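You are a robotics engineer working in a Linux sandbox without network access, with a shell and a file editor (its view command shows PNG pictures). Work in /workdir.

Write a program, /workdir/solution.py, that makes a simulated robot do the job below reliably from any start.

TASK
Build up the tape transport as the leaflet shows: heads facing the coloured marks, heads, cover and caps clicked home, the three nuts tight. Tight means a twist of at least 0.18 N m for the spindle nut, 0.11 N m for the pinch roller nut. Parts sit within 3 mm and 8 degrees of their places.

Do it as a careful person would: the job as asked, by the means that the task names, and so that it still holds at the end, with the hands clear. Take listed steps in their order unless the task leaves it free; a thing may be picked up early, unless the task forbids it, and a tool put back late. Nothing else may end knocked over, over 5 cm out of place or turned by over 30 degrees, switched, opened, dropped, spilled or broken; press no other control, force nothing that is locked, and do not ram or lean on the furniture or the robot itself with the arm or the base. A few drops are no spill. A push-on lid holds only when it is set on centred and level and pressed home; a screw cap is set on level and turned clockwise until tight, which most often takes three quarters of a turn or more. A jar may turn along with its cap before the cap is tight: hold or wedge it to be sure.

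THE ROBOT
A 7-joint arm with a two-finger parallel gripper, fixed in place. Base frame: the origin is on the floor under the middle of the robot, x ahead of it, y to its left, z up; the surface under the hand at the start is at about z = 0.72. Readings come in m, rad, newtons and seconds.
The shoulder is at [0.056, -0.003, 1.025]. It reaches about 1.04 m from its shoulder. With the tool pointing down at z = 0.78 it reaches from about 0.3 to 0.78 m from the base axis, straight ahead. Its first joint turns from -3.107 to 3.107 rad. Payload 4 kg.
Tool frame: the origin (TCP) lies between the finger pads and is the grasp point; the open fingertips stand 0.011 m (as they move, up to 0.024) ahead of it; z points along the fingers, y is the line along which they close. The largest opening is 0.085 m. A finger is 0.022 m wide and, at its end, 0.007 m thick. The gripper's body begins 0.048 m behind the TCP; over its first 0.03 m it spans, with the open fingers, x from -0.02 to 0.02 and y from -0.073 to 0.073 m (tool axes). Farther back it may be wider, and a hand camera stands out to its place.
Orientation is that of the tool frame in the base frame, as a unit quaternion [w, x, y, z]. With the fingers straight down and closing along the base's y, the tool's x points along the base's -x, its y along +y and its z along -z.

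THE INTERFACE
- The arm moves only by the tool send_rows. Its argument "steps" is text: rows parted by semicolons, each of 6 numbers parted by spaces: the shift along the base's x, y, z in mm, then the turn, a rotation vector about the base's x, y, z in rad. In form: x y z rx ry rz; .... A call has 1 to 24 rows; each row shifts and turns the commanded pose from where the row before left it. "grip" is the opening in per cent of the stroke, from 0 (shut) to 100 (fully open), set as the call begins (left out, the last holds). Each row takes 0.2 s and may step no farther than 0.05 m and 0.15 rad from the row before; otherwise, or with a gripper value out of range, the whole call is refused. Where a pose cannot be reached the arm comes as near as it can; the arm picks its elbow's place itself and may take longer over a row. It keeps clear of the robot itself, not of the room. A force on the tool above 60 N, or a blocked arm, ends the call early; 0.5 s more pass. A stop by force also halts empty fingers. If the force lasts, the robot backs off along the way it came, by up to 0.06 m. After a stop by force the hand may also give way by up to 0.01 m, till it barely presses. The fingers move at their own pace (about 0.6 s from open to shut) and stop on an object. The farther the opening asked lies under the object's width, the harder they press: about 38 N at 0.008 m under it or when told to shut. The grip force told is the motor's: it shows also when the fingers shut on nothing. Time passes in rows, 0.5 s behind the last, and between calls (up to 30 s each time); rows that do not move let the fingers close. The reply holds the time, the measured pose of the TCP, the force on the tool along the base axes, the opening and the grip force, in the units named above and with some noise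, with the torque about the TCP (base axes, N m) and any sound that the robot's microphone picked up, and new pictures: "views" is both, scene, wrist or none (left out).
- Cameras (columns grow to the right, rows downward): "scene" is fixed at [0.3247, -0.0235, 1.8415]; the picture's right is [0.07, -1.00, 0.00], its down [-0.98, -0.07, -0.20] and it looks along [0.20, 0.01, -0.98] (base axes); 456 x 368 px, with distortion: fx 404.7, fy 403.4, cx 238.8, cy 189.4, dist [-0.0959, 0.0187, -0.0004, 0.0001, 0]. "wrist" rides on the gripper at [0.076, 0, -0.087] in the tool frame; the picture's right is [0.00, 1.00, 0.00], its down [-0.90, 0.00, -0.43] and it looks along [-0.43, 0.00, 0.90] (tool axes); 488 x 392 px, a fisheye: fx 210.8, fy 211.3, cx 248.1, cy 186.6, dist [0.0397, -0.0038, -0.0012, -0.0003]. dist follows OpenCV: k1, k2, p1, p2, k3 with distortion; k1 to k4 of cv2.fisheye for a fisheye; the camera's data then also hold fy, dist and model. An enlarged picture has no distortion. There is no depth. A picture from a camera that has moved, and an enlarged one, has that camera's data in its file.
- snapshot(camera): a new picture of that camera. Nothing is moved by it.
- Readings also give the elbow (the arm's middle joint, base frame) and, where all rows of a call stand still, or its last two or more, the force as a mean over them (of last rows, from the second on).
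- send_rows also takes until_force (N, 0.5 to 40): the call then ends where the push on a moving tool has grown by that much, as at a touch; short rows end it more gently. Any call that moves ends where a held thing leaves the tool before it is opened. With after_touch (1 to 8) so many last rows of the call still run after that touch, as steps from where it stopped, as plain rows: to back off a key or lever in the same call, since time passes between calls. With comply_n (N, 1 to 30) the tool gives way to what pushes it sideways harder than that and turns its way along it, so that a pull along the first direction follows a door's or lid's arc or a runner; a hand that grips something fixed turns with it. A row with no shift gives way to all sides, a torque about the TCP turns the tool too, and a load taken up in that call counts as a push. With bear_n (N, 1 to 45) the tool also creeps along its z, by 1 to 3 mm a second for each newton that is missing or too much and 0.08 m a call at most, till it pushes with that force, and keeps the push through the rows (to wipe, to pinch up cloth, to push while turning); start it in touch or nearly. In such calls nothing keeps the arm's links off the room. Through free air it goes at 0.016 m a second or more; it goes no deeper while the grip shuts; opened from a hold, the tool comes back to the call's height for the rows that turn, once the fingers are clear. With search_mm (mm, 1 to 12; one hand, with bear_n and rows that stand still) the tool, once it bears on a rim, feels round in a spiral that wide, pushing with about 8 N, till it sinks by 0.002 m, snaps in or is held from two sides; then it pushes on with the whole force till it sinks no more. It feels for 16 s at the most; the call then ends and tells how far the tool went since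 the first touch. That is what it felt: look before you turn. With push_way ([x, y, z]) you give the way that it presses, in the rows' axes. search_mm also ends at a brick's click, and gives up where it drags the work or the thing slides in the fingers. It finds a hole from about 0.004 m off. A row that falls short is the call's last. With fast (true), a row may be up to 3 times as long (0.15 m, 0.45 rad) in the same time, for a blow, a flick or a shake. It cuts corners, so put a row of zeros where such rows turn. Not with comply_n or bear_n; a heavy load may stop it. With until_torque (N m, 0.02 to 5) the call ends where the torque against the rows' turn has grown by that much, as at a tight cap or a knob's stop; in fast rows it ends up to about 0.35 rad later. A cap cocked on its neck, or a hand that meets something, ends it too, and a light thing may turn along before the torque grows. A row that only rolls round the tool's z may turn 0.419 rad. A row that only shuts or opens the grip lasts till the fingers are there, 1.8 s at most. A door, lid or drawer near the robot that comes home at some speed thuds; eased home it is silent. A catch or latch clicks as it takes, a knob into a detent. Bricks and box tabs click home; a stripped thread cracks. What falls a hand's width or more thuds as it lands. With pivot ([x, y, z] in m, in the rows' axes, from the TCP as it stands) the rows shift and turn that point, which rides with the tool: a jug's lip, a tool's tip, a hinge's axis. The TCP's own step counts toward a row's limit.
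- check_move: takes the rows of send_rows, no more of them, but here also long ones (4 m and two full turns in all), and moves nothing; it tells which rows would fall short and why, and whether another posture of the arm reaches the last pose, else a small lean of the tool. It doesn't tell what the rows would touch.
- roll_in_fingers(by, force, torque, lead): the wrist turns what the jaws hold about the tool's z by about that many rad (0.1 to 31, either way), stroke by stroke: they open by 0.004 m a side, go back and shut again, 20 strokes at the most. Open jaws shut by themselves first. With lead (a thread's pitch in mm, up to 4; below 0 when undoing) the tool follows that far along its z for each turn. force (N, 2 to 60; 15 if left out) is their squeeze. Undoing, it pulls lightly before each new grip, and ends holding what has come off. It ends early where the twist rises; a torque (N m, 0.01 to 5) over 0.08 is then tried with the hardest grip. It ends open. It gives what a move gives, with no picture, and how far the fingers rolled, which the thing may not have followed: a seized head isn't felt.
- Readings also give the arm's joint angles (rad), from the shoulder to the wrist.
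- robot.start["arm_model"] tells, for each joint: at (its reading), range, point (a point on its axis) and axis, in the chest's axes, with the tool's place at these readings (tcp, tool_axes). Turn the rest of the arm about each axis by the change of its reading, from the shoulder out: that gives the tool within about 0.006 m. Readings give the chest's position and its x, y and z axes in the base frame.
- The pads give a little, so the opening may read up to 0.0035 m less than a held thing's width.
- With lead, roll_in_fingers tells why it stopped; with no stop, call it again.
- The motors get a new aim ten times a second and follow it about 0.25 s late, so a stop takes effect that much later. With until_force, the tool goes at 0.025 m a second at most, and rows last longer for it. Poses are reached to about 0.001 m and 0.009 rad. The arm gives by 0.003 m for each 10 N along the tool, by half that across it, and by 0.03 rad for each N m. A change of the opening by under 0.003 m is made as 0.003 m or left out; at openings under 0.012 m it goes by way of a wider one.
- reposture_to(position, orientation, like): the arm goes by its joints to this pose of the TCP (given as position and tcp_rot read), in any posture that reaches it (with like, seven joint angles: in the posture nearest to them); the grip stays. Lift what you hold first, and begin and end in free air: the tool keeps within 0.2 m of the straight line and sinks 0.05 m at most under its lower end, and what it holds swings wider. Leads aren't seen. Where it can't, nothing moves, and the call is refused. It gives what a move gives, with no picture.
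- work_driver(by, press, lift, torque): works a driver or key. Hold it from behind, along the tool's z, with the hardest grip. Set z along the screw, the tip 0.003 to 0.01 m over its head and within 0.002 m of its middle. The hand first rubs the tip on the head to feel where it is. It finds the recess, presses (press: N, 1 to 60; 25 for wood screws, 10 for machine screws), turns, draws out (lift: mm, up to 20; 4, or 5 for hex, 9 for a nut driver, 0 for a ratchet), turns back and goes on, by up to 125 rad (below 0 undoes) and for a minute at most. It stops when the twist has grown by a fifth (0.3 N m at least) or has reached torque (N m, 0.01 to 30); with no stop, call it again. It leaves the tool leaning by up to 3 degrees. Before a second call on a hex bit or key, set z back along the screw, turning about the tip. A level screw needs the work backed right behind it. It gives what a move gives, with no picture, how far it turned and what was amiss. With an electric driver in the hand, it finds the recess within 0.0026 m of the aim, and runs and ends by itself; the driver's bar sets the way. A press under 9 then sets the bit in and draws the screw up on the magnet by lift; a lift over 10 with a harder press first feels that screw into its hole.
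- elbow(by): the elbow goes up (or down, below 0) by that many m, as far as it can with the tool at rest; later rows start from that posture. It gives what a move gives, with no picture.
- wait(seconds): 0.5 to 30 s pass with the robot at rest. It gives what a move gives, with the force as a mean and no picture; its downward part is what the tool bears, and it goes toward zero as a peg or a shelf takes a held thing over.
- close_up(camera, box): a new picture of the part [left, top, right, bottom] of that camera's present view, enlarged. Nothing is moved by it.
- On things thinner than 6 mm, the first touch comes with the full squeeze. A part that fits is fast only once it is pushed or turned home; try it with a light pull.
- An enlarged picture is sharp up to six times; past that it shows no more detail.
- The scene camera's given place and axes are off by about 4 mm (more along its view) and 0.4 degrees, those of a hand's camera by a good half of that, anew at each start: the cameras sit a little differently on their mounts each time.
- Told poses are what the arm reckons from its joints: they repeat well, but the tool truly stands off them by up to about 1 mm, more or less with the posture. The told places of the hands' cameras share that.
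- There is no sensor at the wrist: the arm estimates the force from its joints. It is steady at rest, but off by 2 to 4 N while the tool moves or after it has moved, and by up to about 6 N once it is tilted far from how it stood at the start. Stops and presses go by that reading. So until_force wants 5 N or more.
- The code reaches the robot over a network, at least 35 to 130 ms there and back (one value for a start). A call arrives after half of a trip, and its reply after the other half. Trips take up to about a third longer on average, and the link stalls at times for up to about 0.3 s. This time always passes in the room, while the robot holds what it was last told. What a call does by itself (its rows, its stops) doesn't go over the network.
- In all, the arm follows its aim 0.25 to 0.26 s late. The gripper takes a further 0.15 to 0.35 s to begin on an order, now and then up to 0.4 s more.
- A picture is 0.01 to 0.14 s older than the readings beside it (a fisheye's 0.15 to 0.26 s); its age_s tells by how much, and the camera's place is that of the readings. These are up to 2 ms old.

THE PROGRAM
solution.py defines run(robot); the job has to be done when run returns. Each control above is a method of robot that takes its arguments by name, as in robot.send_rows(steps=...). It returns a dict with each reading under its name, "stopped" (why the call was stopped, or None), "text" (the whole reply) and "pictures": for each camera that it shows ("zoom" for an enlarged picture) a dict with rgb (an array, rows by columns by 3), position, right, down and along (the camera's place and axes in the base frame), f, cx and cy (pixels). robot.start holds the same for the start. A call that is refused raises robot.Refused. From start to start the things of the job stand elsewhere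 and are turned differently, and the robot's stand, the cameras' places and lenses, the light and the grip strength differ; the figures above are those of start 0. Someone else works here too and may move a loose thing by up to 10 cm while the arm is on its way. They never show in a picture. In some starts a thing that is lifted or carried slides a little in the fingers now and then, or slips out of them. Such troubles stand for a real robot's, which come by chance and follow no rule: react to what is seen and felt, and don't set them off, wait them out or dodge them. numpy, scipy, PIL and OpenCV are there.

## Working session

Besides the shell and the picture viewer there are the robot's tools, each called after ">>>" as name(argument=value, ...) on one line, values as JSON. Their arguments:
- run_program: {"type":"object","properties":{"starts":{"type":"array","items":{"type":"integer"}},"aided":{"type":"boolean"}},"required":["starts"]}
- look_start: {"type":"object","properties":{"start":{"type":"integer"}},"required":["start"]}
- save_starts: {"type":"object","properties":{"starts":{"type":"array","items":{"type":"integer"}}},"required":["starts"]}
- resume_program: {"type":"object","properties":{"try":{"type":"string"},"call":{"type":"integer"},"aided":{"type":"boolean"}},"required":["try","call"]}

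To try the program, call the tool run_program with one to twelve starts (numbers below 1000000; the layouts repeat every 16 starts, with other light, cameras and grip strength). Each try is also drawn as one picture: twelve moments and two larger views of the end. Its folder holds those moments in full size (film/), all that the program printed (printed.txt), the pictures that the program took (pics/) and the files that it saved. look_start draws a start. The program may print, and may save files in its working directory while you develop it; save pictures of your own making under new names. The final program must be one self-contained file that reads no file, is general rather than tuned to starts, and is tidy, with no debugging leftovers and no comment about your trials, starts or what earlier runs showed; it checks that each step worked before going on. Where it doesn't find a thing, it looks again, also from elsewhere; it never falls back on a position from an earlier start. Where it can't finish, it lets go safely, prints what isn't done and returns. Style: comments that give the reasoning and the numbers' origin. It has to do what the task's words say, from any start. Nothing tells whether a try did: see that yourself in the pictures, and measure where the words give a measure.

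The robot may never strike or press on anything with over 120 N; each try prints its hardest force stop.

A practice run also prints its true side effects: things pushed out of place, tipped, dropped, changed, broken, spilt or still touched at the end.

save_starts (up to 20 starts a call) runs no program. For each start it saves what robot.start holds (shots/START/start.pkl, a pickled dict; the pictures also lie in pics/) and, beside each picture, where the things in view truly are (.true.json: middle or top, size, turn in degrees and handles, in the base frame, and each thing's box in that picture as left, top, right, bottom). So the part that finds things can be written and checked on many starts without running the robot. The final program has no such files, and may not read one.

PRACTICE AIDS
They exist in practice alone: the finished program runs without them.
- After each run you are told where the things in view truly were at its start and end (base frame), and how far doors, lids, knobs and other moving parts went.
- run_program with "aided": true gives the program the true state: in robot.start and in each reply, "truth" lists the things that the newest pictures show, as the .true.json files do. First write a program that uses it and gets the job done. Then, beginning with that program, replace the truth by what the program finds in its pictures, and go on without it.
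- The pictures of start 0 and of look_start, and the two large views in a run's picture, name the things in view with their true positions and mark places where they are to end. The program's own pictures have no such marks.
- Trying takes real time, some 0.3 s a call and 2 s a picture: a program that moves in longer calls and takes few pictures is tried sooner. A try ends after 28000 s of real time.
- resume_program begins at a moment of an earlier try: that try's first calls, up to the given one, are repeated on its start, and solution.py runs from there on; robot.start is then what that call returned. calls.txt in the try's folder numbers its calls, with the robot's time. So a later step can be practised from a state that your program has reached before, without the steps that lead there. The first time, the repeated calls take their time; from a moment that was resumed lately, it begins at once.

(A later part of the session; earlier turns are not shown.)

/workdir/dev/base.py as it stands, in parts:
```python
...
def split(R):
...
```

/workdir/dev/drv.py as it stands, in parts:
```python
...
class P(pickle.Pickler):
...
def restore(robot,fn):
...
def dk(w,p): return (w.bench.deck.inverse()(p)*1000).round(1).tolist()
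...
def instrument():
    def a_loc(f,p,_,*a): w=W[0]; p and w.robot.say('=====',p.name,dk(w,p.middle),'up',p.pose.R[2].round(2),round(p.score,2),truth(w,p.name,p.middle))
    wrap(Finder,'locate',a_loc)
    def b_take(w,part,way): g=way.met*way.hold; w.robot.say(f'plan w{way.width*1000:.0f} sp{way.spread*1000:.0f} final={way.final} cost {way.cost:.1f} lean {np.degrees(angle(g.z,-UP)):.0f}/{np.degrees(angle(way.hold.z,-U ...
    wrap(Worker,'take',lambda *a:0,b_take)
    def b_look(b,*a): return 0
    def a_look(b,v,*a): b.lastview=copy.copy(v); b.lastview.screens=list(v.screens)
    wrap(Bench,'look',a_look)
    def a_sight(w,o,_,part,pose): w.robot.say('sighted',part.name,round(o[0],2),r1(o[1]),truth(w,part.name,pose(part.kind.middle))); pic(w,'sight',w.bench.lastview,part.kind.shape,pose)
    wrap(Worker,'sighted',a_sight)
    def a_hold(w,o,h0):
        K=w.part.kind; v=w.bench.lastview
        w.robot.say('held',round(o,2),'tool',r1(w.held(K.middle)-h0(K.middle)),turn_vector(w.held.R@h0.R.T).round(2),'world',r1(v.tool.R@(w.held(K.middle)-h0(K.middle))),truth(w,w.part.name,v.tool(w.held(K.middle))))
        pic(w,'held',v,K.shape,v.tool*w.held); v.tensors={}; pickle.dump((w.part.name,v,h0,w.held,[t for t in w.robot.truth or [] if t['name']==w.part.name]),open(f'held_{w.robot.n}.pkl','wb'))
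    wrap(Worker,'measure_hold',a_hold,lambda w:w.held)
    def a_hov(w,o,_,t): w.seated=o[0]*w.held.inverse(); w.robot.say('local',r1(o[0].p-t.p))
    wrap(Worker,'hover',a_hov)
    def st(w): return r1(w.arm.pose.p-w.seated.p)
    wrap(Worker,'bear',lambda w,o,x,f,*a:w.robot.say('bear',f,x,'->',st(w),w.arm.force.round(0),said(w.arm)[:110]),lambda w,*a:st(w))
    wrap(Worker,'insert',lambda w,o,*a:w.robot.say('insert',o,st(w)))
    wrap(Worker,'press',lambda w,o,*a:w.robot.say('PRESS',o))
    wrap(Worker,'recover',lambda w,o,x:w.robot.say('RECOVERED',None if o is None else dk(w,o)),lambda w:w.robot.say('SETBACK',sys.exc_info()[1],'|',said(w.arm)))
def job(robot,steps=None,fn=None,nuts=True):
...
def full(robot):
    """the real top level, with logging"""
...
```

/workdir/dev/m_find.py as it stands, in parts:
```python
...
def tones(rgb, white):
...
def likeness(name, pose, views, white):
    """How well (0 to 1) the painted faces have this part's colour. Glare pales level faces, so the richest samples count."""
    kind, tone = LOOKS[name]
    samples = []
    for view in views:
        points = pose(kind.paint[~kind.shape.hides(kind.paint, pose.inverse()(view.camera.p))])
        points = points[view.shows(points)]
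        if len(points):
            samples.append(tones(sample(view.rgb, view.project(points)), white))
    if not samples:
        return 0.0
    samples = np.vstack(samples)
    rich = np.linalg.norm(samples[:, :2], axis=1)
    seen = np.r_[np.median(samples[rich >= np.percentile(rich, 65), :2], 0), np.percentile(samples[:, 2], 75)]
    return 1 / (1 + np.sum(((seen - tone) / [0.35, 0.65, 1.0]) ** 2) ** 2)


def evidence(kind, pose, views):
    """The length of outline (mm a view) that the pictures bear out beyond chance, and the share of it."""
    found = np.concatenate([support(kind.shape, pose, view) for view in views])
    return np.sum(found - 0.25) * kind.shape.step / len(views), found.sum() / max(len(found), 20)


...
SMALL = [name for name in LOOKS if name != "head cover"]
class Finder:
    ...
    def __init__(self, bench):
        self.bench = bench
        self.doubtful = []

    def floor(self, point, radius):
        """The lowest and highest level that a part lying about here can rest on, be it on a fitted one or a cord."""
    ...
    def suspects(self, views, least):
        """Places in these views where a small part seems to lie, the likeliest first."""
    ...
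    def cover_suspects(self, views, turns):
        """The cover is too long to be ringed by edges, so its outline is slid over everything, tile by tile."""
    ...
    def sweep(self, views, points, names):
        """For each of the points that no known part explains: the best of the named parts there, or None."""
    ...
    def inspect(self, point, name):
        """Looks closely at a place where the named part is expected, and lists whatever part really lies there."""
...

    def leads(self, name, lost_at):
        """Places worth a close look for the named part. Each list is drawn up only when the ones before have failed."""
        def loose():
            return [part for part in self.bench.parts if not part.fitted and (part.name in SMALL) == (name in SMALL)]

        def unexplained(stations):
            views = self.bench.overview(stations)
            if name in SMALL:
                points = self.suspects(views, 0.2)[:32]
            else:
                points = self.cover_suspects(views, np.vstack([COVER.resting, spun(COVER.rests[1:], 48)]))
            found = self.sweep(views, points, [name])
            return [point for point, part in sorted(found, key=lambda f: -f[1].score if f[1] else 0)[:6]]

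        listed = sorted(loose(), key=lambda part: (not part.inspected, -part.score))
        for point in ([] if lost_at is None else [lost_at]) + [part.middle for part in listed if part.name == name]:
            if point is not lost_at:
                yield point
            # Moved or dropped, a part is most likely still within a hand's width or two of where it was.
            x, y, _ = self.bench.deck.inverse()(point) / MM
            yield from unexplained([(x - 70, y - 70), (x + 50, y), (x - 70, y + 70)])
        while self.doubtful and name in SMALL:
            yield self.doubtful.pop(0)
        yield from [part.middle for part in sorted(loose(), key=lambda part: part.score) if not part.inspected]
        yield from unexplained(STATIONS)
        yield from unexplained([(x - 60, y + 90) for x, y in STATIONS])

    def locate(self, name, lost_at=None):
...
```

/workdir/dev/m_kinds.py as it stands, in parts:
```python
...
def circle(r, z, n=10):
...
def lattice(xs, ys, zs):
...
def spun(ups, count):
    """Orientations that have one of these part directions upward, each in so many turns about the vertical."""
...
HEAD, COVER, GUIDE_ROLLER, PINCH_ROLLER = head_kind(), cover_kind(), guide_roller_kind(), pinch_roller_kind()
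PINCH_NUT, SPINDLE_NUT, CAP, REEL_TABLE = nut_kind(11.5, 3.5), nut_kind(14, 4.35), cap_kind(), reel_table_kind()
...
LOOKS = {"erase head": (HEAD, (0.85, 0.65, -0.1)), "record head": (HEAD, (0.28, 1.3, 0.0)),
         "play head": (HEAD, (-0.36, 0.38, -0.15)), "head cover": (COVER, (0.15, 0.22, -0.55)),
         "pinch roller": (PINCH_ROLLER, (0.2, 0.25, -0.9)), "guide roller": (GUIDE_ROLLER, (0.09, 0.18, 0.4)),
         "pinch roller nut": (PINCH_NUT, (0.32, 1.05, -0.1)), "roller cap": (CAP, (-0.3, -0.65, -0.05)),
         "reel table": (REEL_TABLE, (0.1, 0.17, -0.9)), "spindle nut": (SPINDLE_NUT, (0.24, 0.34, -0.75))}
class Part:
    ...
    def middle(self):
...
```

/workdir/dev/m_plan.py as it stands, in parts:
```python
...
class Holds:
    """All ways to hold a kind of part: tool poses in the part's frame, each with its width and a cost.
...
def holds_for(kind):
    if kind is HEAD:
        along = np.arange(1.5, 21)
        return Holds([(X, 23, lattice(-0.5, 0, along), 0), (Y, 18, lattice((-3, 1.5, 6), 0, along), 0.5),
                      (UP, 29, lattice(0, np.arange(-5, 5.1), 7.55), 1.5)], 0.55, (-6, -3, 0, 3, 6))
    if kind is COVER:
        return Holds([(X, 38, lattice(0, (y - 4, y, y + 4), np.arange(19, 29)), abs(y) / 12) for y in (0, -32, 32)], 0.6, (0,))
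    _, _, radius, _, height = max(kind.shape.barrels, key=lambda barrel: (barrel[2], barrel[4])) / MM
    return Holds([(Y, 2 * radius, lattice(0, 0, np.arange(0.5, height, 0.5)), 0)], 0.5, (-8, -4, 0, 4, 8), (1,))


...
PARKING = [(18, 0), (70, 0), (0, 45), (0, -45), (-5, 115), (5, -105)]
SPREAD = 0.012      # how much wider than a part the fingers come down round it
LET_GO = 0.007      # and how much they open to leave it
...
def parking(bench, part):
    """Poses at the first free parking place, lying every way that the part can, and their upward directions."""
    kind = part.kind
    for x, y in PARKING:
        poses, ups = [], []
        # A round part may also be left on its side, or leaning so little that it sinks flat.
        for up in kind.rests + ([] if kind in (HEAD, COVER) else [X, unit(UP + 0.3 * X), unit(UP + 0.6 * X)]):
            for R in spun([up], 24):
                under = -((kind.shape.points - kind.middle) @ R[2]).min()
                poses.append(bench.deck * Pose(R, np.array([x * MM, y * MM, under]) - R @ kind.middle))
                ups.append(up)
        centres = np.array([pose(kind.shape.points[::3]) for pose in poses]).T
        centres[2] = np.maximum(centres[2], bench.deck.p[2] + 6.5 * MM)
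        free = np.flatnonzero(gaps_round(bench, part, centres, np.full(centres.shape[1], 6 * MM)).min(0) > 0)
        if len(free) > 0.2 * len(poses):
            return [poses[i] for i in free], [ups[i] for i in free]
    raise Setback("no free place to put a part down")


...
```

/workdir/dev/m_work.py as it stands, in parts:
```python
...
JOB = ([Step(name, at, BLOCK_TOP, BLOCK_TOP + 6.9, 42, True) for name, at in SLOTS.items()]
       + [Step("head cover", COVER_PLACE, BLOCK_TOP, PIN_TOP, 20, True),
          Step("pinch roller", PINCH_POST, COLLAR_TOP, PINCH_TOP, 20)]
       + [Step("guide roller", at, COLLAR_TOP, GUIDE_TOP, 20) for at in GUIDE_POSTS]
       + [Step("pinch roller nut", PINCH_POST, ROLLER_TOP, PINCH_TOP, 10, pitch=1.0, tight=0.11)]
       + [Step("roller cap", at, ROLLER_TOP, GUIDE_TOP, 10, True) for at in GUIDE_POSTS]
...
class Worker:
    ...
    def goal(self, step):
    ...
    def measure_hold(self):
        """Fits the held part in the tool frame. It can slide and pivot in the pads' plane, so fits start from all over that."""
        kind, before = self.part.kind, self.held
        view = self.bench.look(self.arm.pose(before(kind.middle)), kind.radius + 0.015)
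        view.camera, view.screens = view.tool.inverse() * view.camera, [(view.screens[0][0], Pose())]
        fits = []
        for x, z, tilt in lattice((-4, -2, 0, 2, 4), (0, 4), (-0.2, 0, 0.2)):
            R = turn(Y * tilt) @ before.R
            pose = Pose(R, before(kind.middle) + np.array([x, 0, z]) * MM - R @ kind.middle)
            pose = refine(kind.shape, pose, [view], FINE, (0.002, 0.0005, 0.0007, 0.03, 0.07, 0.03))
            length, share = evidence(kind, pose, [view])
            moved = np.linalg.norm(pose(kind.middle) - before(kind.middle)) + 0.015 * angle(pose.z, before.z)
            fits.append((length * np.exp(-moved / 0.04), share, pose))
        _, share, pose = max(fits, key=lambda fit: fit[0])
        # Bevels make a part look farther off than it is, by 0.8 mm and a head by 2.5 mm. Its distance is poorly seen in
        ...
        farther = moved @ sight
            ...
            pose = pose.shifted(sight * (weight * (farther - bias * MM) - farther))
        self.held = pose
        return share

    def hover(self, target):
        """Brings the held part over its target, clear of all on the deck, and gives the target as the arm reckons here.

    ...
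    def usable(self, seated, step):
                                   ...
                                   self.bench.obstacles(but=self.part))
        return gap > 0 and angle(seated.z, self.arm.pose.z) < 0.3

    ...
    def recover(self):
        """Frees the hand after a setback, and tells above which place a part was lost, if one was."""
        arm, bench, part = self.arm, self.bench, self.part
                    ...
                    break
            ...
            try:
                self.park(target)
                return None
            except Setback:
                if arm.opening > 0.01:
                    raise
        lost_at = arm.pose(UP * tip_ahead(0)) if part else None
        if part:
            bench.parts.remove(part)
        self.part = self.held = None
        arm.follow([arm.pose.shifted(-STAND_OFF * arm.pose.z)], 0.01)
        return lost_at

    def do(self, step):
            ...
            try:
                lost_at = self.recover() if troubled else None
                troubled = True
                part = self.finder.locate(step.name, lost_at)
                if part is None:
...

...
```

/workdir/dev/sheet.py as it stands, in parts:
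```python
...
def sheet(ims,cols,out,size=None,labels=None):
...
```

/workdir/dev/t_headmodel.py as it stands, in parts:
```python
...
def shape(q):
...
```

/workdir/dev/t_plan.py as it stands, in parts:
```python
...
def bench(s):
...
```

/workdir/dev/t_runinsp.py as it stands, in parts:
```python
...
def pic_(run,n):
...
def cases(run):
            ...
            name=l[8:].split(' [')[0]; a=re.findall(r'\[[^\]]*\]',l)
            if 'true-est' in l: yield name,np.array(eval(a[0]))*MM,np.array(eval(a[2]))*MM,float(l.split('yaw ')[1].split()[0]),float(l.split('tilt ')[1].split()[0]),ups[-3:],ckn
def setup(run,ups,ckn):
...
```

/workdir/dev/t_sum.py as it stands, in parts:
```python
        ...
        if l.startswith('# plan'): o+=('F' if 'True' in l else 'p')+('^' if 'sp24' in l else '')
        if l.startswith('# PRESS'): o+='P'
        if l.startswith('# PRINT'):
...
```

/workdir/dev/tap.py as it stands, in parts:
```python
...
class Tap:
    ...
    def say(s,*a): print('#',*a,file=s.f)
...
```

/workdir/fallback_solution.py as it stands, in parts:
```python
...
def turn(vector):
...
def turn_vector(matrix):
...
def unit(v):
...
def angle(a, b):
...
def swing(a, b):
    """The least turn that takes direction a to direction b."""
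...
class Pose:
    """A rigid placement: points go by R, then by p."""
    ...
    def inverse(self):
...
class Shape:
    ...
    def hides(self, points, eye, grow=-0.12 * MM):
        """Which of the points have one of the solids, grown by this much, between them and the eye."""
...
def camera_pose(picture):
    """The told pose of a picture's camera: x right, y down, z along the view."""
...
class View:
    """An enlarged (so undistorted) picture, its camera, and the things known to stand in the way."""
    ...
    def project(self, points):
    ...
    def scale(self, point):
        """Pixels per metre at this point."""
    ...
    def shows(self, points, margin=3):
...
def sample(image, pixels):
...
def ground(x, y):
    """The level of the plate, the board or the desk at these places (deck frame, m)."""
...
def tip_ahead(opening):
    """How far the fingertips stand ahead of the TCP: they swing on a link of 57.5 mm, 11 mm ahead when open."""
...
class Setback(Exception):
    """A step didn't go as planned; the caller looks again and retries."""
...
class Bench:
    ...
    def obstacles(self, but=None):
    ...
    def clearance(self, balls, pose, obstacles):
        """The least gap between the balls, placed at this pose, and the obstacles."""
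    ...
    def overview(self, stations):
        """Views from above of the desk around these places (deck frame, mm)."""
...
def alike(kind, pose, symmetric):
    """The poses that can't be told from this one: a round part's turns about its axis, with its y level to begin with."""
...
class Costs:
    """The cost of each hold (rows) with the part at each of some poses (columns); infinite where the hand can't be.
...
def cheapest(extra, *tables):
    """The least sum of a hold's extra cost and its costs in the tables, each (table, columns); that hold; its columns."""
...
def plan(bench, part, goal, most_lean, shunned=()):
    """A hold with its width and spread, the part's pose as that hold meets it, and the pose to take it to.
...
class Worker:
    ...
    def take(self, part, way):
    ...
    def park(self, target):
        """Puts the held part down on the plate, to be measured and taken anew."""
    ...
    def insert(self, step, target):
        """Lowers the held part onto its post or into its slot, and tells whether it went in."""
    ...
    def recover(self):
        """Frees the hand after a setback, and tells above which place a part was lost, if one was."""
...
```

```bash
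cd /workdir/dev; python - <<'EOF'
def rep(a,b):
    global s
    assert s.count(a)>=1,a
    s=s.replace(a,b)
s=open('m_work.py').read()
rep('''        self.held = pose
        return share
''','''        self.held = pose
        if kind is HEAD and back_to_front(self.part.name, pose, view, self.bench.white):
            raise Setback(f"the {self.part.name} is held back to front")
        return share
''')
rep('''        return gap > 0 and angle(seated.z, self.arm.pose.z) < 0.3''','''        return gap > 0 and np.linalg.norm(turn_vector(seated.R @ self.arm.pose.R.T)) < 0.3''')
open('m_work.py','w').write(s)
s=open('m_find.py').read()
rep('''def evidence(kind''','''def back_to_front(name, pose, view, white):
    """Whether a head has its colour where its bare metal face should be, rather than as far towards its back."""
    tone, colour = np.array(LOOKS[name][1][:2]), []
    for x in (-9.2, 8.1):
        points = np.vstack([lattice(x, (-8.9, 8.9), range(3, 20, 4)), lattice(x, (-4, 0, 4), (0.1, 21.9))]) * MM
        points = pose(points[~HEAD.shape.hides(points, pose.inverse()(view.camera.p))])
        points = points[view.shows(points)]
        if len(points) < 3:
            return False
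        colour.append(np.median(tones(sample(view.rgb, view.project(points)), white)[:, :2] @ tone) / (tone @ tone))
    return colour[0] > colour[1] + 0.2


def evidence(kind''')
open('m_find.py','w').write(s)
EOF
cat > t_drop.py <<'EOF'
"""random resting places for dropped parts: how often is there no plan?"""
import sys,time,glob
from drv import *
class R: n=0
rng=np.random.default_rng(int(sys.argv[1])); T=float(sys.argv[2]); t0=time.time(); res=collections.defaultdict(list); bad=[]
runs=sorted(glob.glob('/workdir/runs/023_*'))
while time.time()-t0<T:
    run=runs[rng.integers(len(runs))]; cks=sorted(glob.glob(run+'/ck_*'),key=lambda f:int(f.split('_')[-1][:-4])); k=rng.integers(14)
    w,_=restore(R(),cks[k].split('runs/')[1]); b=w.bench; step=JOB[k]; K=LOOKS[step.name][0]; b.cords=np.zeros((0,3))
    mine=[p for p in b.parts if p.name==step.name and not p.fitted][:1]; b.parts=[p for p in b.parts if p not in mine]
    ups=K.rests+([] if K in (HEAD,COVER) else [UP,UP,X]) 
    for _ in range(200):
        up=ups[rng.integers(len(ups))]; Rm=turn(UP*rng.uniform(0,6.28))@swing(up,UP)
        if K is REEL_TABLE and up is X: continue
        xy=rng.uniform([-150,-220],[150,220])*MM; P=(K.shape.points-K.middle)@Rm.T+[*xy,0]; lv=ground(P[:,0],P[:,1])
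        if np.ptp(lv)>0: continue
        pose=b.deck*Pose(Rm,np.r_[xy,lv[0]-P[:,2].min()]-Rm@K.middle); Q=np.vstack([pose(K.shape.points),pose(lattice(*[np.linspace(-.6,.6,7)]*3)*np.ptp(K.shape.points,axis=0)*.6+K.middle)]); Q[:,2]=np.maximum(Q[:,2],lv[0]+b.deck.p[2]+.005)
        g=b.clearance(np.c_[Q,0*Q[:,0]],Pose(),b.obstacles())
        if g>0.0003 and (g<.0045 or rng.random()<.15): break
    else: continue
    part=Part(step.name,pose); b.parts.append(part)
    try: way=plan(b,part,w.goal(step),np.radians(step.most_lean)); c=way.cost
    except Setback: c=np.inf
    res[step.name.split()[-1] if 'head' in step.name else step.name].append((g<.0045,c))
    if c==np.inf: bad.append((cks[k].split('runs/')[1],k,pose)); print(step.name[:9],(xy*1000).round().astype(int),up.astype(int),round(g*1000,1),end='; ')
print()
for n,r in res.items():
    r=np.array(r); print(n,*[f"{'near' if z else 'free'} n{(r[:,0]==z).sum()} inf {np.isinf(r[r[:,0]==z,1]).sum()} far {((r[r[:,0]==z,1]>30)&np.isfinite(r[r[:,0]==z,1])).sum()}" for z in (1,0)])
pickle.dump(bad,open(f'/tmp/bad{sys.argv[1]}.pkl','wb'))
EOF
python t_drop.py 0 400 > /tmp/a0 & python t_drop.py 1 400 > /tmp/a1; wait; cat /tmp/a0 /tmp/a1 | cut -c1-1500
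```

```text
head cove [27 86] [1 0 0] 1.0; head cove [-10 -72] [-1  0  0] 3.5; spindle n [  31 -177] [1 0 0] 3.1; head cove [ 81 219] [1 0 0] 2.0; head cove [21 13] [1 0 0] 4.7; head cove [-40 -67] [-1  0  0] 2.1; head cove [  2 -70] [1 0 0] 0.9; spindle n [ 64 182] [1 0 0] 5.0; guide rol [-19  38] [1 0 0] 3.4; pinch rol [-48 148] [1 0 0] 1.2; spindle n [-47 -52] [0 0 1] 2.1; head cove [  27 -103] [-1  0  0] 3.9; head cove [-149   45] [-1  0  0] 3.8; head cove [50 32] [-1  0  0] 1.9; head cove [ 21 -91] [-1  0  0] 2.2; head cove [-23 120] [1 0 0] 1.7; roller ca [  87 -200] [1 0 0] 2.8; head cove [  12 -212] [-1  0  0] 5.0; head cove [ 140 -111] [-1  0  0] 1.9; head cove [12 52] [-1  0  0] 2.8; 
roller cap near n23 inf 1 far 4 free n16 inf 0 far 2
head near n42 inf 0 far 12 free n22 inf 0 far 7
spindle nut near n20 inf 2 far 0 free n24 inf 1 far 0
reel table near n38 inf 0 far 15 free n10 inf 0 far 3
cover near n17 inf 12 far 2 free n5 inf 2 far 2
guide roller near n33 inf 1 far 0 free n19 inf 0 far 0
pinch roller nut near n12 inf 1 far 0 free n9 inf 0 far 0
pinch roller near n16 inf 0 far 0 free n5 inf 0 far 0
guide rol [ -77 -107] [1 0 0] 5.0; roller ca [-57 -46] [1 0 0] 0.5; head cove [-19 -95] [1 0 0] 0.6; head cove [ 17 118] [-1  0  0] 2.4; roller ca [-31 177] [1 0 0] 5.0; guide rol [-101 -175] [1 0 0] 1.9; head cove [  26 -123] [-1  0  0] 1.0; guide rol [  2 175] [1 0 0] 0.7; head cove [-139   74] [-1  0  0] 3.0; head cove [  8 -80] [1 0 0] 2.2; head cove [36 53] [-1  0  0] 2.2; head cove [141  77] [-1  0  0] 4.2; pinch rol [ -63 -124] [1 0 0] 4.4; spindle n [-83 178] [1 0 0] 3.7; head cove [-26 178] [1 0 0] 1.5; spindle n [-16  54] [1 0 0] 5.0; head cove [32 55] [-1  0  0] 2.2; head cove [86 32] [1 0 0] 3.3; head cove [133  25] [ 0  0 -1] 3.6; head cove [50 76] [-1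  0  0] 2.1; head cove [ 28 -66] [1 0 0] 2.2; head cove [39 68] [1 0 0] 0.5; head cove [   8 -104] [-1  0  0] 3.5; head cove [  54 -218] [1 0 0] 2.9; head cove [32  3] [1 0 0] 5.0; guide rol [123  47] [1 0 0] 3.6; 
pinch roller nut near n16 inf 1 far 0 free n10 inf 0 far 0
head near n44 inf 0 far 20 free n27 inf 0 far 8
guide roller near n27 inf 3 far 0 free n22 inf 1 far 0
spindle nut near n29 inf 1 far 0 free n13 inf 1 far 0
roller cap near n17 inf 1 far 4 free n18 inf 1 far 3
reel table near n31 inf 0 far 5 free n21 inf 0 far 5
pinch roller near n16 inf 0 far 0 free n11 inf 0 far 0
cover near n24 inf 16 far 2 free n1 inf 1 far 0
```

```bash
cd /workdir/dev; python - <<'EOF'
def rep(a,b):
    global s
    assert s.count(a)>=1,a
    s=s.replace(a,b)
s=open('m_plan.py').read()
rep('''        return Holds([(X, 38, lattice(0, (y - 4, y, y + 4), np.arange(19, 29)), abs(y) / 12) for y in (0, -32, 32)], 0.6, (0,))
''','''        grips = [(X, 38, lattice(0, (y - 4, y, y + 4), np.arange(19, 29)), abs(y) / 12) for y in (0, -32, 32)]
        # Fallen on its side, it is taken from top to bottom: by its back wall, or by one of its front legs.
        grips += [(UP, 29, lattice(x + np.arange(-4, 5), (y - 4, y, y + 4), 14.5), 3 + abs(y) / 12)
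                  for x, y in ((14, 0), (14, -32), (14, 32), (-14, -51), (-14, 51))]
        return Holds(grips, 0.6, (0,))
''')
rep('''    return Holds([(Y, 2 * radius, lattice(0, 0, np.arange(0.5, height, 0.5)), 0)], 0.5, (-8, -4, 0, 4, 8), (1,))
''','''    grips = [(Y, 2 * radius, lattice(0, 0, np.arange(0.5, height, 0.5)), 0)]
    if kind is not REEL_TABLE:
        # One that has rolled against something may have only its faces free.
        grips.append((UP, 2 * kind.middle[2] / MM, circle(min(radius - 2, 8), kind.middle[2] / MM, 16), 3))
    return Holds(grips, 0.5, (-8, -4, 0, 4, 8), (1,))
''')
rep('''        # A round part may also be left on its side, or leaning so little that it sinks flat.
        for up in kind.rests + ([] if kind in (HEAD, COVER) else [X, unit(UP + 0.3 * X), unit(UP + 0.6 * X)]):
''','''        for up in kind.rests + UNSTEADY.get(kind, [X, unit(UP + 0.3 * X), unit(UP + 0.6 * X)]):
''')
rep('''SPREAD = 0.012 ''','''# A round part may also be left on its side, or leaning so little that it sinks flat. The cover can't be turned by a
# whole quarter about its length, as a finger would end up under it, so it is left past its tipping point.
UNSTEADY = {HEAD: [], COVER: [unit(UP + 0.7 * X), unit(UP - 0.7 * X), unit(-X - 0.55 * UP)]}
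SPREAD = 0.012 ''')
open('m_plan.py','w').write(s)
EOF
python -c "
from m_work import *
print([len(holds_for(k).cost) for k in (HEAD,COVER,CAP,GUIDE_ROLLER,SPINDLE_NUT,REEL_TABLE)])"
python t_drop.py 0 300 > /tmp/a0 & python t_drop.py 1 300 > /tmp/a1; wait; cat /tmp/a0 /tmp/a1 | cut -c1-1500
```

```text
[24258, 12988, 7720, 7208, 7252, 4296]
spindle n [-47 -52] [0 0 1] 2.1; 
roller cap near n16 inf 0 far 2 free n9 inf 0 far 1
head near n22 inf 0 far 7 free n9 inf 0 far 1
spindle nut near n11 inf 1 far 1 free n15 inf 0 far 1
reel table near n20 inf 0 far 9 free n7 inf 0 far 2
cover near n11 inf 0 far 1 free n3 inf 0 far 1
guide roller near n17 inf 0 far 1 free n13 inf 0 far 0
pinch roller nut near n5 inf 0 far 1 free n3 inf 0 far 0
pinch roller near n8 inf 0 far 0 free n3 inf 0 far 0
roller ca [-57 -46] [1 0 0] 0.5; head cove [-26 178] [1 0 0] 1.5; 
pinch roller nut near n11 inf 0 far 1 free n4 inf 0 far 0
head near n23 inf 0 far 12 free n16 inf 0 far 3
guide roller near n14 inf 0 far 2 free n16 inf 0 far 1
spindle nut near n15 inf 0 far 1 free n9 inf 0 far 1
roller cap near n12 inf 1 far 1 free n10 inf 0 far 3
reel table near n20 inf 0 far 1 free n15 inf 0 far 4
pinch roller near n12 inf 0 far 0 free n5 inf 0 far 0
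cover near n14 inf 1 far 1 free n0 inf 0 far 0
```

```bash
cd /workdir/dev; cat > mess.py <<'EOF'
"""dev: leaves each part in an awkward pose before the real step runs"""
import drv,m_work
from drv import *
def put(w,name,ups,at):
    for up in ups:
        part=w.finder.locate(name); K=part.kind; H=holds_for(K); b=w.bench; poses=[]
        for R in spun([unit(np.array(up,float))],24):
            under=-((K.shape.points-K.middle)@R[2]).min(); poses.append(b.deck*Pose(R,np.array([at[0]*MM,at[1]*MM,under+ground(at[0]*MM,at[1]*MM)])-R@K.middle))
        P=alike(K,part.pose,K.symmetric); taking=Costs(b,part,H,P,SPREAD).whole; leaving=Costs(b,part,H,poses,LET_GO).whole
        c,i,(j,k)=cheapest(H.cost,taking,leaving); w.robot.say('MESS',name,up,round(c,1))
        if np.isinf(c):
            way=plan(b,part,b.deck*Pose(p=[.018,0,.2]),0.3) if 0 else None; return
        try: w.take(part,Plan(H.pose(i),H.width[i],SPREAD,P[j],poses[k],False,c)); w.park(poses[k])
        except Setback as e: w.robot.say('MESSFAIL',e); w.recover(); return
    w.robot.say('MESSED')
A={0:([(0,1,0),(0,0,-1)],(18,0)),1:([(0,1,0),(0,0,1)],(70,0)),2:([(0,0,1),(1,0,0)],(-5,115)),3:([(0,0,1),(-1,0,.55)],(15,0)),4:([(1,0,0)],(0,-45)),5:([(1,0,0)],(-135,60)),7:([(1,0,0)],(18,0)),
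   8:([(1,0,0),(0,0,-1)],(18,0)),9:([(1,0,0)],(-140,0)),10:([(0,0,1),(1,0,-.45)],(10,0)),12:([(1,0,0)],(10,0))}
def run(robot):
    do=Worker.do
    def do2(w,step):
        k=[i for i,s in enumerate(JOB) if s is step][0]
        if k in A: put(w,step.name,*A[k])
        do(w,step)
    Worker.do=do2
    Worker.tighten=lambda *a:True
    drv.full(robot)
EOF
cat > ../solution.py <<'E'
import sys; sys.path.insert(0,'/workdir/dev')
import mess
def run(robot):
    mess.run(robot)
E
sed -i "s/        if l.startswith('# PRESS'): o+='P'/        if l.startswith('# PRESS'): o+='P'\n        if l.startswith('# MESS'): o+='|' if 'MESSED' in l else '!' if 'FAIL' in l or 'inf' in l else 'm'/" t_sum.py
```

```text
(no output)
```

>>> run_program(starts=[6,7,11], aided=true)

```text
start 6: the program ran to its end; ended at 1224 s after 697 calls; force stops 0; side effects: none; picture: runs/024_start6/film.png
truly, at the start (base frame, m): reel table middle [0.613, 0.268, 0.74], turned -90.0 degrees; guide roller middle [0.632, -0.249, 0.74], turned 170.0 degrees; reel table middle [0.616, 0.436, 0.735], turned 112.0 degrees; guide roller middle [0.72, -0.327, 0.74], turned 0.0 degrees; pinch roller middle [0.653, -0.332, 0.74], turned -116.0 degrees; erase head middle [0.763, -0.192, 0.741], turned -135.0 degrees; record head middle [0.75, -0.259, 0.741], turned -90.0 degrees; play head middle [0.618, -0.182, 0.741], turned 46.0 degrees; head cover middle [0.689, 0.279, 0.746], turned -81.0 degrees; spindle nut middle [0.414, 0.237, 0.727], turned 108.0 degrees; roller cap middle [0.485, -0.173, 0.738], turned 32.0 degrees; spindle nut middle [0.578, 0.36, 0.738], turned 102.0 degrees; roller cap middle [0.376, -0.251, 0.726], turned 87.0 degrees; pinch roller nut middle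 [0.521, -0.276, 0.738], turned 170.0 degrees; tape transport middle [0.573, 0.04, 0.767], turned -90.0 degrees; brown work board middle [0.613, 0.04, 0.731], turned -90.0 degrees
truly, at the end (base frame, m): reel table middle [0.626, 0.122, 0.784], turned -95.0 degrees; guide roller middle [0.537, -0.086, 0.784], turned -167.0 degrees; reel table middle [0.626, -0.042, 0.784], turned 21.0 degrees; guide roller middle [0.523, 0.164, 0.784], turned 52.0 degrees; pinch roller middle [0.499, -0.03, 0.784], turned -28.0 degrees; head cover middle [0.517, 0.062, 0.795], turned -90.0 degrees; spindle nut middle [0.625, -0.042, 0.806], turned 73.0 degrees; roller cap middle [0.537, -0.086, 0.798], turned 42.0 degrees; spindle nut middle [0.625, 0.122, 0.806], turned -85.0 degrees; roller cap middle [0.523, 0.164, 0.798], turned 127.0 degrees; pinch roller nut middle [0.499, -0.03, 0.805], turned -167.0 degrees; tape transport middle [0.573, 0.04, 0.767], turned -90.0 degrees; brown work board middle [0.613, 0.04, 0.731], turned -90.0 degrees; tape transport leaflet middle [0.886, 0.04, 0.853], turned -90.0 degrees; red synthesiser lead middle [0.63, -0.385, 0.723]; red synthesiser plug middle [0.491, -0.364, 0.727], turned -90.0 degrees
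The tape transport is built up.

start 7: the program ran to its end; ended at 2273 s after 1103 calls; force stops 0; side effects: none; picture: runs/024_start7/film.png
truly, at the start (base frame, m): reel table middle [0.613, 0.268, 0.74], turned -90.0 degrees; guide roller middle [0.653, -0.256, 0.74], turned -57.0 degrees; reel table middle [0.601, 0.383, 0.74], turned -122.0 degrees; guide roller middle [0.71, -0.336, 0.74], turned 138.0 degrees; pinch roller middle [0.596, -0.206, 0.74], turned -101.0 degrees; erase head middle [0.758, -0.16, 0.741], turned -109.0 degrees; record head middle [0.767, -0.292, 0.741], turned -60.0 degrees; play head middle [0.745, 0.003, 0.741], turned -42.0 degrees; head cover middle [0.753, 0.324, 0.746], turned 95.0 degrees; spindle nut middle [0.455, 0.266, 0.738], turned 149.0 degrees; roller cap middle [0.512, -0.258, 0.738], turned 127.0 degrees; spindle nut middle [0.513, 0.396, 0.738], turned 150.0 degrees; roller cap middle [0.463, -0.233, 0.738], turned 47.0 degrees; pinch roller nut middle [0.349, -0.28, 0.727], turned 137.0 degrees; red synthesiser plug middle [0.491, -0.364, 0.727], turned -90.0 degrees; red synthesiser plug middle [0.491, -0.406, 0.727], turned -90.0 degrees
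truly, at the end (base frame, m): reel table middle [0.578, 0.112, 0.78], turned -98.0 degrees; guide roller middle [0.536, -0.087, 0.784], turned -54.0 degrees; reel table middle [0.591, 0.04, 0.78], turned -124.0 degrees; guide roller middle [0.522, 0.163, 0.784], turned -159.0 degrees; pinch roller middle [0.498, -0.031, 0.784], turned -58.0 degrees; head cover middle [0.516, 0.061, 0.795], turned -90.0 degrees; spindle nut middle [0.455, 0.266, 0.738], turned 149.0 degrees; roller cap middle [0.522, 0.163, 0.798], turned 174.0 degrees; spindle nut middle [0.513, 0.396, 0.738], turned 150.0 degrees; roller cap middle [0.537, -0.087, 0.798], turned 65.0 degrees; pinch roller nut middle [0.498, -0.031, 0.805], turned -169.0 degrees; tape transport middle [0.572, 0.04, 0.767], turned -90.0 degrees; brown work board middle [0.613, 0.04, 0.731], turned -90.0 degrees; tape transport leaflet middle [0.886, 0.04, 0.853], turned -90.0 degrees
the hand didn't arrive (stopped in row 11: the held thing left the tool; the commanded pose is now the measured one); trying again
the hand didn't arrive (stopped in row 5: the held thing left the tool; the commanded pose is now the measured one); trying again
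the hand didn't arrive (stopped in row 6: the held thing left the tool; the commanded pose is now the measured one); trying again
the reel table doesn't go in; trying again
the reel table doesn't go in; trying again
the reel table doesn't go in; trying again
the reel table doesn't go in; trying again
the reel table doesn't go in; trying again
the reel table doesn't go in; trying again
the reel table doesn't go in; trying again
the reel table doesn't go in; trying again
the reel table doesn't go in; trying again
the reel table doesn't go in; trying again
the reel table doesn't go in; trying again
the reel table doesn't go in; trying again
the reel table doesn't go in; trying again
the reel table doesn't go in; trying again
Stopped, as the reel table couldn't be fitted. Not done: reel table, reel table, spindle nut, spindle nut.

start 11: the program ran to its end; ended at 1386 s after 771 calls; force stops 0; side effects: none; picture: runs/024_start11/film.png
truly, at the start (base frame, m): reel table middle [0.613, 0.268, 0.74], turned -90.0 degrees; guide roller middle [0.497, -0.353, 0.736], turned 167.0 degrees; reel table middle [0.594, 0.436, 0.736], turned 175.0 degrees; guide roller middle [0.443, -0.332, 0.734], turned 133.0 degrees; pinch roller middle [0.591, -0.304, 0.74], turned 125.0 degrees; erase head middle [0.62, -0.185, 0.741], turned 72.0 degrees; record head middle [0.731, -0.307, 0.741], turned -70.0 degrees; play head middle [0.74, -0.175, 0.741], turned -20.0 degrees; head cover middle [0.717, 0.327, 0.746], turned 106.0 degrees; spindle nut middle [0.442, 0.279, 0.733], turned 11.0 degrees; roller cap middle [0.476, -0.177, 0.738], turned -118.0 degrees; spindle nut middle [0.554, 0.352, 0.738], turned 153.0 degrees; roller cap middle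 [0.424, -0.256, 0.726], turned 180.0 degrees; pinch roller nut middle [0.554, -0.18, 0.738], turned -1.0 degrees; tape transport middle [0.573, 0.04, 0.767], turned -90.0 degrees; brown work board middle [0.613, 0.04, 0.731], turned -90.0 degrees
truly, at the end (base frame, m): reel table middle [0.588, 0.017, 0.78], turned -32.0 degrees; guide roller middle [0.523, 0.164, 0.784], turned 112.0 degrees; reel table middle [0.626, 0.122, 0.784], turned 100.0 degrees; guide roller middle [0.537, -0.086, 0.784], turned -50.0 degrees; pinch roller middle [0.499, -0.03, 0.784], turned 33.0 degrees; head cover middle [0.517, 0.062, 0.795], turned -90.0 degrees; spindle nut middle [0.441, 0.279, 0.733], turned 11.0 degrees; roller cap middle [0.523, 0.164, 0.798], turned -81.0 degrees; spindle nut middle [0.554, 0.352, 0.738], turned 153.0 degrees; roller cap middle [0.537, -0.086, 0.798], turned -169.0 degrees; pinch roller nut middle [0.499, -0.03, 0.805], turned 13.0 degrees; red synthesiser lead middle [0.633, -0.384, 0.723]; red synthesiser plug middle [0.494, -0.367, 0.727], turned -88.0 degrees; red synthesiser plug middle [0.494, -0.407, 0.727], turned -89.0 degrees; blue synthesiser lead middle [0.63, -0.469, 0.723]; tape transport middle [0.573, 0.04, 0.767], turned -90.0 degrees
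Stopped, as the reel table is nowhere in sight. Not done: reel table, spindle nut, spindle nut.
```

```bash
cd /workdir/dev; python t_sum.py '024_*'; grep -E "^# (MESS|=====|PRINT)" ../runs/024_start7/log.txt | sed -E 's/true-est//; s/ z \[.*//' | awk '/reel/{f=1} f' | head -16 | cut -c1-150; echo; grep -E "^# (MESS|=====|PRINT)" ../runs/024_start11/log.txt | sed -E 's/true-est//; s/ z \[.*//' | tail -5| cut -c1-150;  grep -h "^# MESS " ../runs/024_start6/log.txt | cut -c8- | tr '\n' ';'
```

```text
024_start11  !pF !pF mp!F mpmp|pF mp|pF !F F !F !F !F mpmp|F [STOP]
024_start6  !pF !pF mp!F mpmp|pF mp|pF !F F !F !F !F mp!F F mp|pF F[OK]
024_start7  !p[SLIP]pF[SLIP]F !pF mp!F !F^ mp|pF !F F !F[SLIP]F !F !F mp!F[NOGO]F[NOGO]F[NOGO]F[NOGO]F[NOGO]F[NOGO]F[NOGO]F[NOGO]F[NOGO]F[NOGO]F[NOGO]F[NOGO]F[NOGO]F[NOGO][STOP]
# ===== reel table [40.5, 228.3, -32.6] up [-0. -0.  1.] 0.59  [-1.4, 0.4, 0.1] yaw -90.0 tilt 0
# MESS reel table (0, 0, 1) 1.0
# MESSFAIL the hand didn't arrive (stopped in row 9: the held thing left the tool; the commanded pose is now the measured one)
# ===== reel table [28.2, 343.6, -32.8] up [-0. -0.  1.] 0.59  [-1.2, 0.0, 0.3] yaw -122.0 tilt 0
# PRINT the reel table doesn't go in; trying again
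# ===== reel table [18.9, -1.0, 7.1] up [-0.04 -0.    1.  ] 0.64  [-1.5, 0.6, 0.4] yaw -154.0 tilt 0
# PRINT the reel table doesn't go in; trying again
# ===== reel table [18.1, -0.3, 7.6] up [ 0. -0.  1.] 0.6  [-1.7, 0.9, -0.1] yaw -135.0 tilt 0
# PRINT the reel table doesn't go in; trying again
# ===== reel table [17.5, -0.1, 7.2] up [ 0. -0.  1.] 0.63  [-1.1, 0.7, 0.3] yaw -125.0 tilt 0
# PRINT the reel table doesn't go in; trying again
# ===== reel table [19.3, -0.8, 7.4] up [ 0. -0.  1.] 0.62  [-0.9, 0.4, 0.1] yaw -124.0 tilt 0
# PRINT the reel table doesn't go in; trying again
# ===== reel table [18.6, -1.8, 6.9] up [-0.  0.  1.] 0.63  [-1.3, 1.3, 0.6] yaw -124.0 tilt 0
# PRINT the reel table doesn't go in; trying again
# ===== reel table [18.0, -0.8, 7.9] up [-0. -0.  1.] 0.6  [-0.6, 0.4, -0.3] yaw -124.0 tilt 0

# ===== reel table [11.2, 0.3, 7.8] up [-0. -0.  1.] 0.56  [-0.5, 0.9, 0.5] yaw -113.0 tilt 0
# MESS reel table (1, 0, -0.45) 6.7
# MESSED
# ===== reel table [21.7, 396.6, -36.9] up [-0.03 -0.29  0.96] 0.6  [-1.5, 0.6, 0.1] yaw 175.0 tilt 17
# PRINT Stopped, as the reel table is nowhere in sight. Not done: reel table, spindle nut, spindle nut.
erase head (0, 1, 0) inf;record head (0, 1, 0) inf;play head (0, 0, 1) 4.6;play head (1, 0, 0) inf;head cover (0, 0, 1) 0.3;head cover (-1, 0, 0.55) 3.0;pinch roller (1, 0, 0) 3.7;guide roller (1, 0, 0) inf;pinch roller nut (1, 0, 0) inf;roller cap (1, 0, 0) inf;roller cap (1, 0, 0) inf;reel table (0, 0, 1) 1.0;reel table (1, 0, -0.45) inf;spindle nut (1, 0, 0) 4.1;
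```

```bash
cd /workdir/dev; cat > t_chain.py <<'EOF'
"""do the turn-over plans converge?"""
import sys,time,glob
from drv import *
class R: n=0
rng=np.random.default_rng(int(sys.argv[1]))
run=sorted(glob.glob('/workdir/runs/023_*'))[int(sys.argv[1])]; cks=sorted(glob.glob(run+'/ck_*'),key=lambda f:int(f.split('_')[-1][:-4]))
def lay(b,K,Rm,xy):
    P=(K.shape.points-K.middle)@Rm.T; return b.deck*Pose(Rm,np.r_[xy,ground(*xy)-P[:,2].min()]-Rm@K.middle)
def nm(u): return {(0,0,1):'U',(0,0,-1):'D',(1,0,0):'X',(-1,0,0):'x',(0,1,0):'Y',(0,-1,0):'y'}.get(tuple(np.round(u,2)),str(np.round(u,1)))
for k,ups in ((1,[-UP,X,-X,Y,UP]),(3,[-UP,X,-X]),(4,[X]),(5,[X]),(7,[X]),(8,[X,-UP]),(10,[-UP]),(12,[X])):
  o=[]
  for up in ups:
    w,_=restore(R(),cks[k].split('runs/')[1]); b=w.bench; step=JOB[k]; K=LOOKS[step.name][0]; b.cords=np.zeros((0,3)); b.parts=[p for p in b.parts if p.fitted]
    part=Part(step.name,lay(b,K,turn(UP*rng.uniform(0,6.28))@swing(up,UP),np.array([0.0,-.27]))); b.parts.append(part); s=nm(up)
    for _ in range(5):
        try: way=plan(b,part,w.goal(step),np.radians(step.most_lean))
        except Setback: s+=' NOWAY'; break
        if way.final: s+=' F'; break
        T=b.deck.inverse()*way.target; u=T.R[2]; rest=max([UP,-UP,X,-X,Y,-Y],key=lambda r:r@u); s+=f'>{nm(u)}({way.cost:.0f})'
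        part.pose=lay(b,K,swing(T.R@rest,UP)@T.R,T(K.middle)[:2])
    o.append(s)
  print(step.name,' | '.join(o))
EOF
python t_chain.py 0 > /tmp/a0 & python t_chain.py 3 > /tmp/a1; wait; cat /tmp/a0 /tmp/a1
cat > /tmp/t.py <<'EOF'
import sys; sys.path.insert(0,'/workdir/dev')
from t_runinsp import *
from sheet import sheet
run='/workdir/runs/024_start11'; P=np.array([0.588,0.017,0.78]); o=[]
for f in sorted(glob.glob(run+'/pics/*_zoom.png'),key=lambda f:int(f.split('/')[-1].split('_')[0]))[-130:]:
    p=pic_(run,int(f.split('/')[-1].split('_')[0])); v=View(p,camera_pose(p))
    if v.shows(P[None],70)[0]:
        c=v.project(P).astype(int); r=int(.04*v.scale(P)); im=v.rgb[max(0,c[1]-r):c[1]+r,max(0,c[0]-r):c[0]+r,::-1]; o.append((v.scale(P),f[-13:],cv2.resize(im,(250,250))))
o=o[-16:]; o.sort(key=lambda x:-x[0]); print([x[1] for x in o[:5]]); sheet([x[2] for x in o[:5]],5,'/workdir/v/a.png',250)
EOF
python /tmp/t.py
```

```text
record head D>Y(12) F | X>y(53)>y(8) F | x>x(49)>y(53)>y(8) F | Y F | U F
head cover D>D(64)>D(84)>D(84)>D(84)>D(84) | X>[ 0.6 -0.   0.8](16) F | x>[-0.6  0.   0.8](19) F
pinch roller X>U(7) F
guide roller X>U(7) F
pinch roller nut X>[ 0.3 -0.   1. ](9) F
roller cap X>[ 0.5 -0.   0.9](19) F | D>D(64)>D(84)>D(84)>D(84)>D(84)
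reel table D>X(51)>U(7) F
spindle nut X>U(7) F
record head D>y(12) F | X>y(57)>y(8) F | x>x(49)>y(53)>y(8) F | Y>Y(8) F | U F
head cover D>D(64)>D(84)>D(84)>D(84)>D(84) | X>[ 0.6 -0.   0.8](16) F | x>[-0.6  0.   0.8](20) F
pinch roller X>U(7) F
guide roller X>U(7) F
pinch roller nut X>[0.3 0.  1. ](9) F
roller cap X>[0.3 0.  1. ](10) F | D>D(64)>D(84)>D(84)>D(84)>D(84)
reel table D>X(51)>U(7) F
spindle nut X>U(7) F
['/719_zoom.png', '/754_zoom.png', '/637_zoom.png', '/721_zoom.png', '/723_zoom.png']
```

View /workdir/v/a.png

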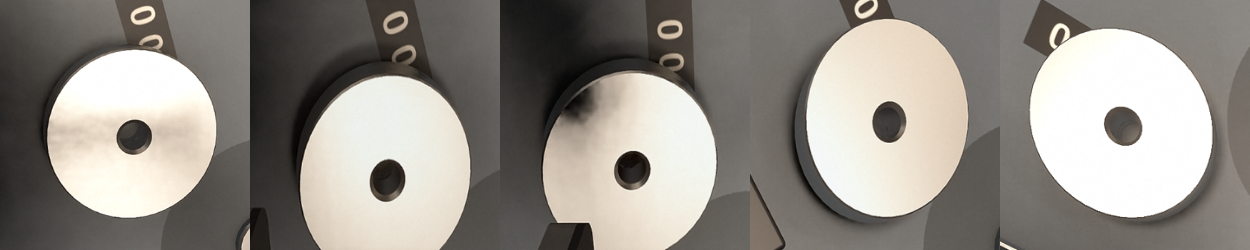

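```bash
cd /workdir/dev; python - <<'EOF'
def rep(a,b):
    global s
    assert s.count(a)>=1,a
    s=s.replace(a,b)
s=open('m_plan.py').read()
rep('''        # Fallen on its side, it is taken from top to bottom: by its back wall, or by one of its front legs.
''','''        # Fallen on its top, it can be taken by a leg; on its side, from top to bottom, by its back wall or a leg.
        grips += [(X, 38, lattice(0, (y - 4, y, y + 4), np.arange(1, 11)), 5) for y in (-51, 51)]
''')
i=s.index('# A round part may also be left'); j=s.index('SPREAD = 0.012 ')
s=s[:i]+'''# A quarter turn in one grip often brings a finger onto the plate, so a part may also be left just past its tipping
# point, to sink onto its next face. These are the directions that then point up; a round part can lie on its side too.
SINKING = [X, unit(UP + 0.3 * X), unit(UP + 0.6 * X)]
UNSTEADY = {HEAD: [], CAP: SINKING + [unit(X - 0.3 * UP)], COVER: [unit(UP + 0.7 * X), unit(UP - 0.7 * X), unit(-X - 0.55 * UP)]}
'''+s[j:]
rep('UNSTEADY.get(kind, [X, unit(UP + 0.3 * X), unit(UP + 0.6 * X)])','UNSTEADY.get(kind, SINKING)')
open('m_plan.py','w').write(s)

s=open('m_find.py').read()
rep('''    if not samples:
        return 0.0
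''','''    if sum(map(len, samples)) < 4:
        return 0.5      # as for a reel table on its top: its underside is a mirror
''')
rep('''        self.doubtful = []
''','''        self.doubtful = []
        self.lost_at = None      # where a part left the fingers, until it is found again
''')
i=s.index('    def leads(');
s=s[:i]+'''    def leads(self, name):
        """Places worth a close look for the named part. Each list is drawn up only when the ones before have failed."""
        def loose():
            return [part for part in self.bench.parts if not part.fitted and (part.name in SMALL) == (name in SMALL)]

        def unexplained(stations):
            views = self.bench.overview(stations)
            if name in SMALL:
                points = self.suspects(views, 0.2)[:32]
            else:
                points = self.cover_suspects(views, np.vstack([COVER.resting, spun(COVER.rests[1:], 48)]))
            found = self.sweep(views, points, [name])
            return [point for point, part in sorted(found, key=lambda f: -f[1].score if f[1] else 0)[:6]]

        def round_about(point):
            # Moved or dropped, a part is most likely still within a hand's width or two of where it was.
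            x, y, _ = self.bench.deck.inverse()(point) / MM
            return unexplained([(x - 70, y - 70), (x + 50, y), (x - 70, y + 70)])

        # A dropped part may lie in the way of its twin, so it is looked for first.
        if self.lost_at is not None:
            yield from round_about(self.lost_at)
            yield from unexplained(STATIONS)
        for part in sorted(loose(), key=lambda part: (not part.inspected, -part.score)):
            if part.name == name:
                yield part.middle
                yield from round_about(part.middle)
        while self.doubtful and name in SMALL:
            yield self.doubtful.pop(0)
        yield from [part.middle for part in sorted(loose(), key=lambda part: part.score) if not part.inspected]
        yield from unexplained(STATIONS)
        yield from unexplained([(x - 60, y + 90) for x, y in STATIONS])

    def locate(self, name):
        for point in self.leads(name):
            part = self.inspect(point, name)
            if part and part.name == name:
                self.lost_at = None
                return part
        return None
'''
open('m_find.py','w').write(s)
s=open('m_work.py').read()
rep('''"""Frees the hand after a setback, and tells above which place a part was lost, if one was."""''','''"""Frees the hand after a setback. A part that is still held is put down on the plate as it is."""''')
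rep('''                self.park(target)
                return None
''','''                return self.park(target)
''')
rep('''        lost_at = arm.pose(UP * tip_ahead(0)) if part else None
        if part:
            bench.parts.remove(part)
''','''        if part:
            bench.parts.remove(part)
            self.finder.lost_at = arm.pose(UP * tip_ahead(0))
''')
rep('''        return lost_at
''','')
rep('''                lost_at = self.recover() if troubled else None
''','''                if troubled:
                    self.recover()
''')
rep('self.finder.locate(step.name, lost_at)','self.finder.locate(step.name)')
open('m_work.py','w').write(s)
s=open('drv.py').read()
rep("None if o is None else dk(w,o)","None if w.finder.lost_at is None else dk(w,w.finder.lost_at)")
open('drv.py','w').write(s)
EOF
sed -i 's/^for k,ups in .*/for k,ups in ((3,[-UP,X,-X]),(8,[X,-UP])):/' t_chain.py; python t_chain.py 0 > /tmp/a0 & python t_chain.py 3 > /tmp/a1; wait; cat /tmp/a0 /tmp/a1; grep -hE -A3 "RECOVERED \[" ../runs/02[1-4]_*/log.txt >/dev/null; cat ../runs/02[1-4]_*/log.txt | grep -E "^# (RECOVERED \[|=====)" | grep -A1 RECOVERED | grep -v "^--" | sed -E 's/true-est.*//; s/# //' | paste - - | cut -c1-140
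```

```text
head cover D>D(64)>D(84)>D(84)>D(84)>D(84) | X>[ 0.6 -0.   0.8](16) F | x>[-0.6  0.   0.8](19) F
roller cap X>[ 0.5 -0.   0.9](14) F | D>[ 1.  -0.  -0.3](57)>[ 0.3 -0.   1. ](10) F
head cover D>D(64)>D(84)>D(84)>D(84)>D(84) | X>[ 0.6 -0.   0.8](16) F | x>[-0.6  0.   0.8](19) F
roller cap X>[0.3 0.  1. ](10) F | D>[ 1.   0.  -0.3](57)>[0.3 0.  1. ](10) F
RECOVERED [27.4, -1.6, 44.3]	===== play head [47.8, -15.2, 8.4] up [-0. -1.  0.] 0.6 
RECOVERED [-17.9, 23.9, 41.6]	===== erase head [17.0, 33.6, 8.6] up [-0. -1.  0.] 0.7 
RECOVERED [-122.2, 219.9, 9.1]	===== spindle nut [-110.8, 240.3, -32.5] up [ 0.   -0.02  1.  ] 0.76 
RECOVERED [-55.7, 20.7, 53.4]	===== record head [-5.4, -32.9, 11.4] up [-1. -0.  0.] 0.51 
RECOVERED [109.7, -119.3, 30.9]	===== play head [125.2, -140.5, -32.5] up [ 0.03 -1.   -0.03] 0.5 
RECOVERED [15.8, -1.3, 19.0]	===== head cover [163.1, 340.1, -25.5] up [0.02 0.   1.  ] 0.58 
RECOVERED [-171.8, -273.3, 6.0]	===== roller cap [-207.0, -310.4, -46.1] up [0. 0. 1.] 0.58 
RECOVERED [19.2, -4.9, 47.7]	===== erase head [-33.5, -73.3, 9.2] up [-0. -1.  0.] 0.7 
RECOVERED [-54.7, 49.3, 54.9]	===== erase head [-43.7, 49.3, 22.2] up [0. 0. 1.] 0.66 
RECOVERED [-152.6, -202.2, 11.8]	===== pinch roller nut [-175.9, -235.7, -46.4] up [-0. -0.  1.] 0.83 
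RECOVERED [13.2, 21.2, 48.7]	===== reel table [28.2, 343.6, -32.8] up [-0. -0.  1.] 0.59 
```

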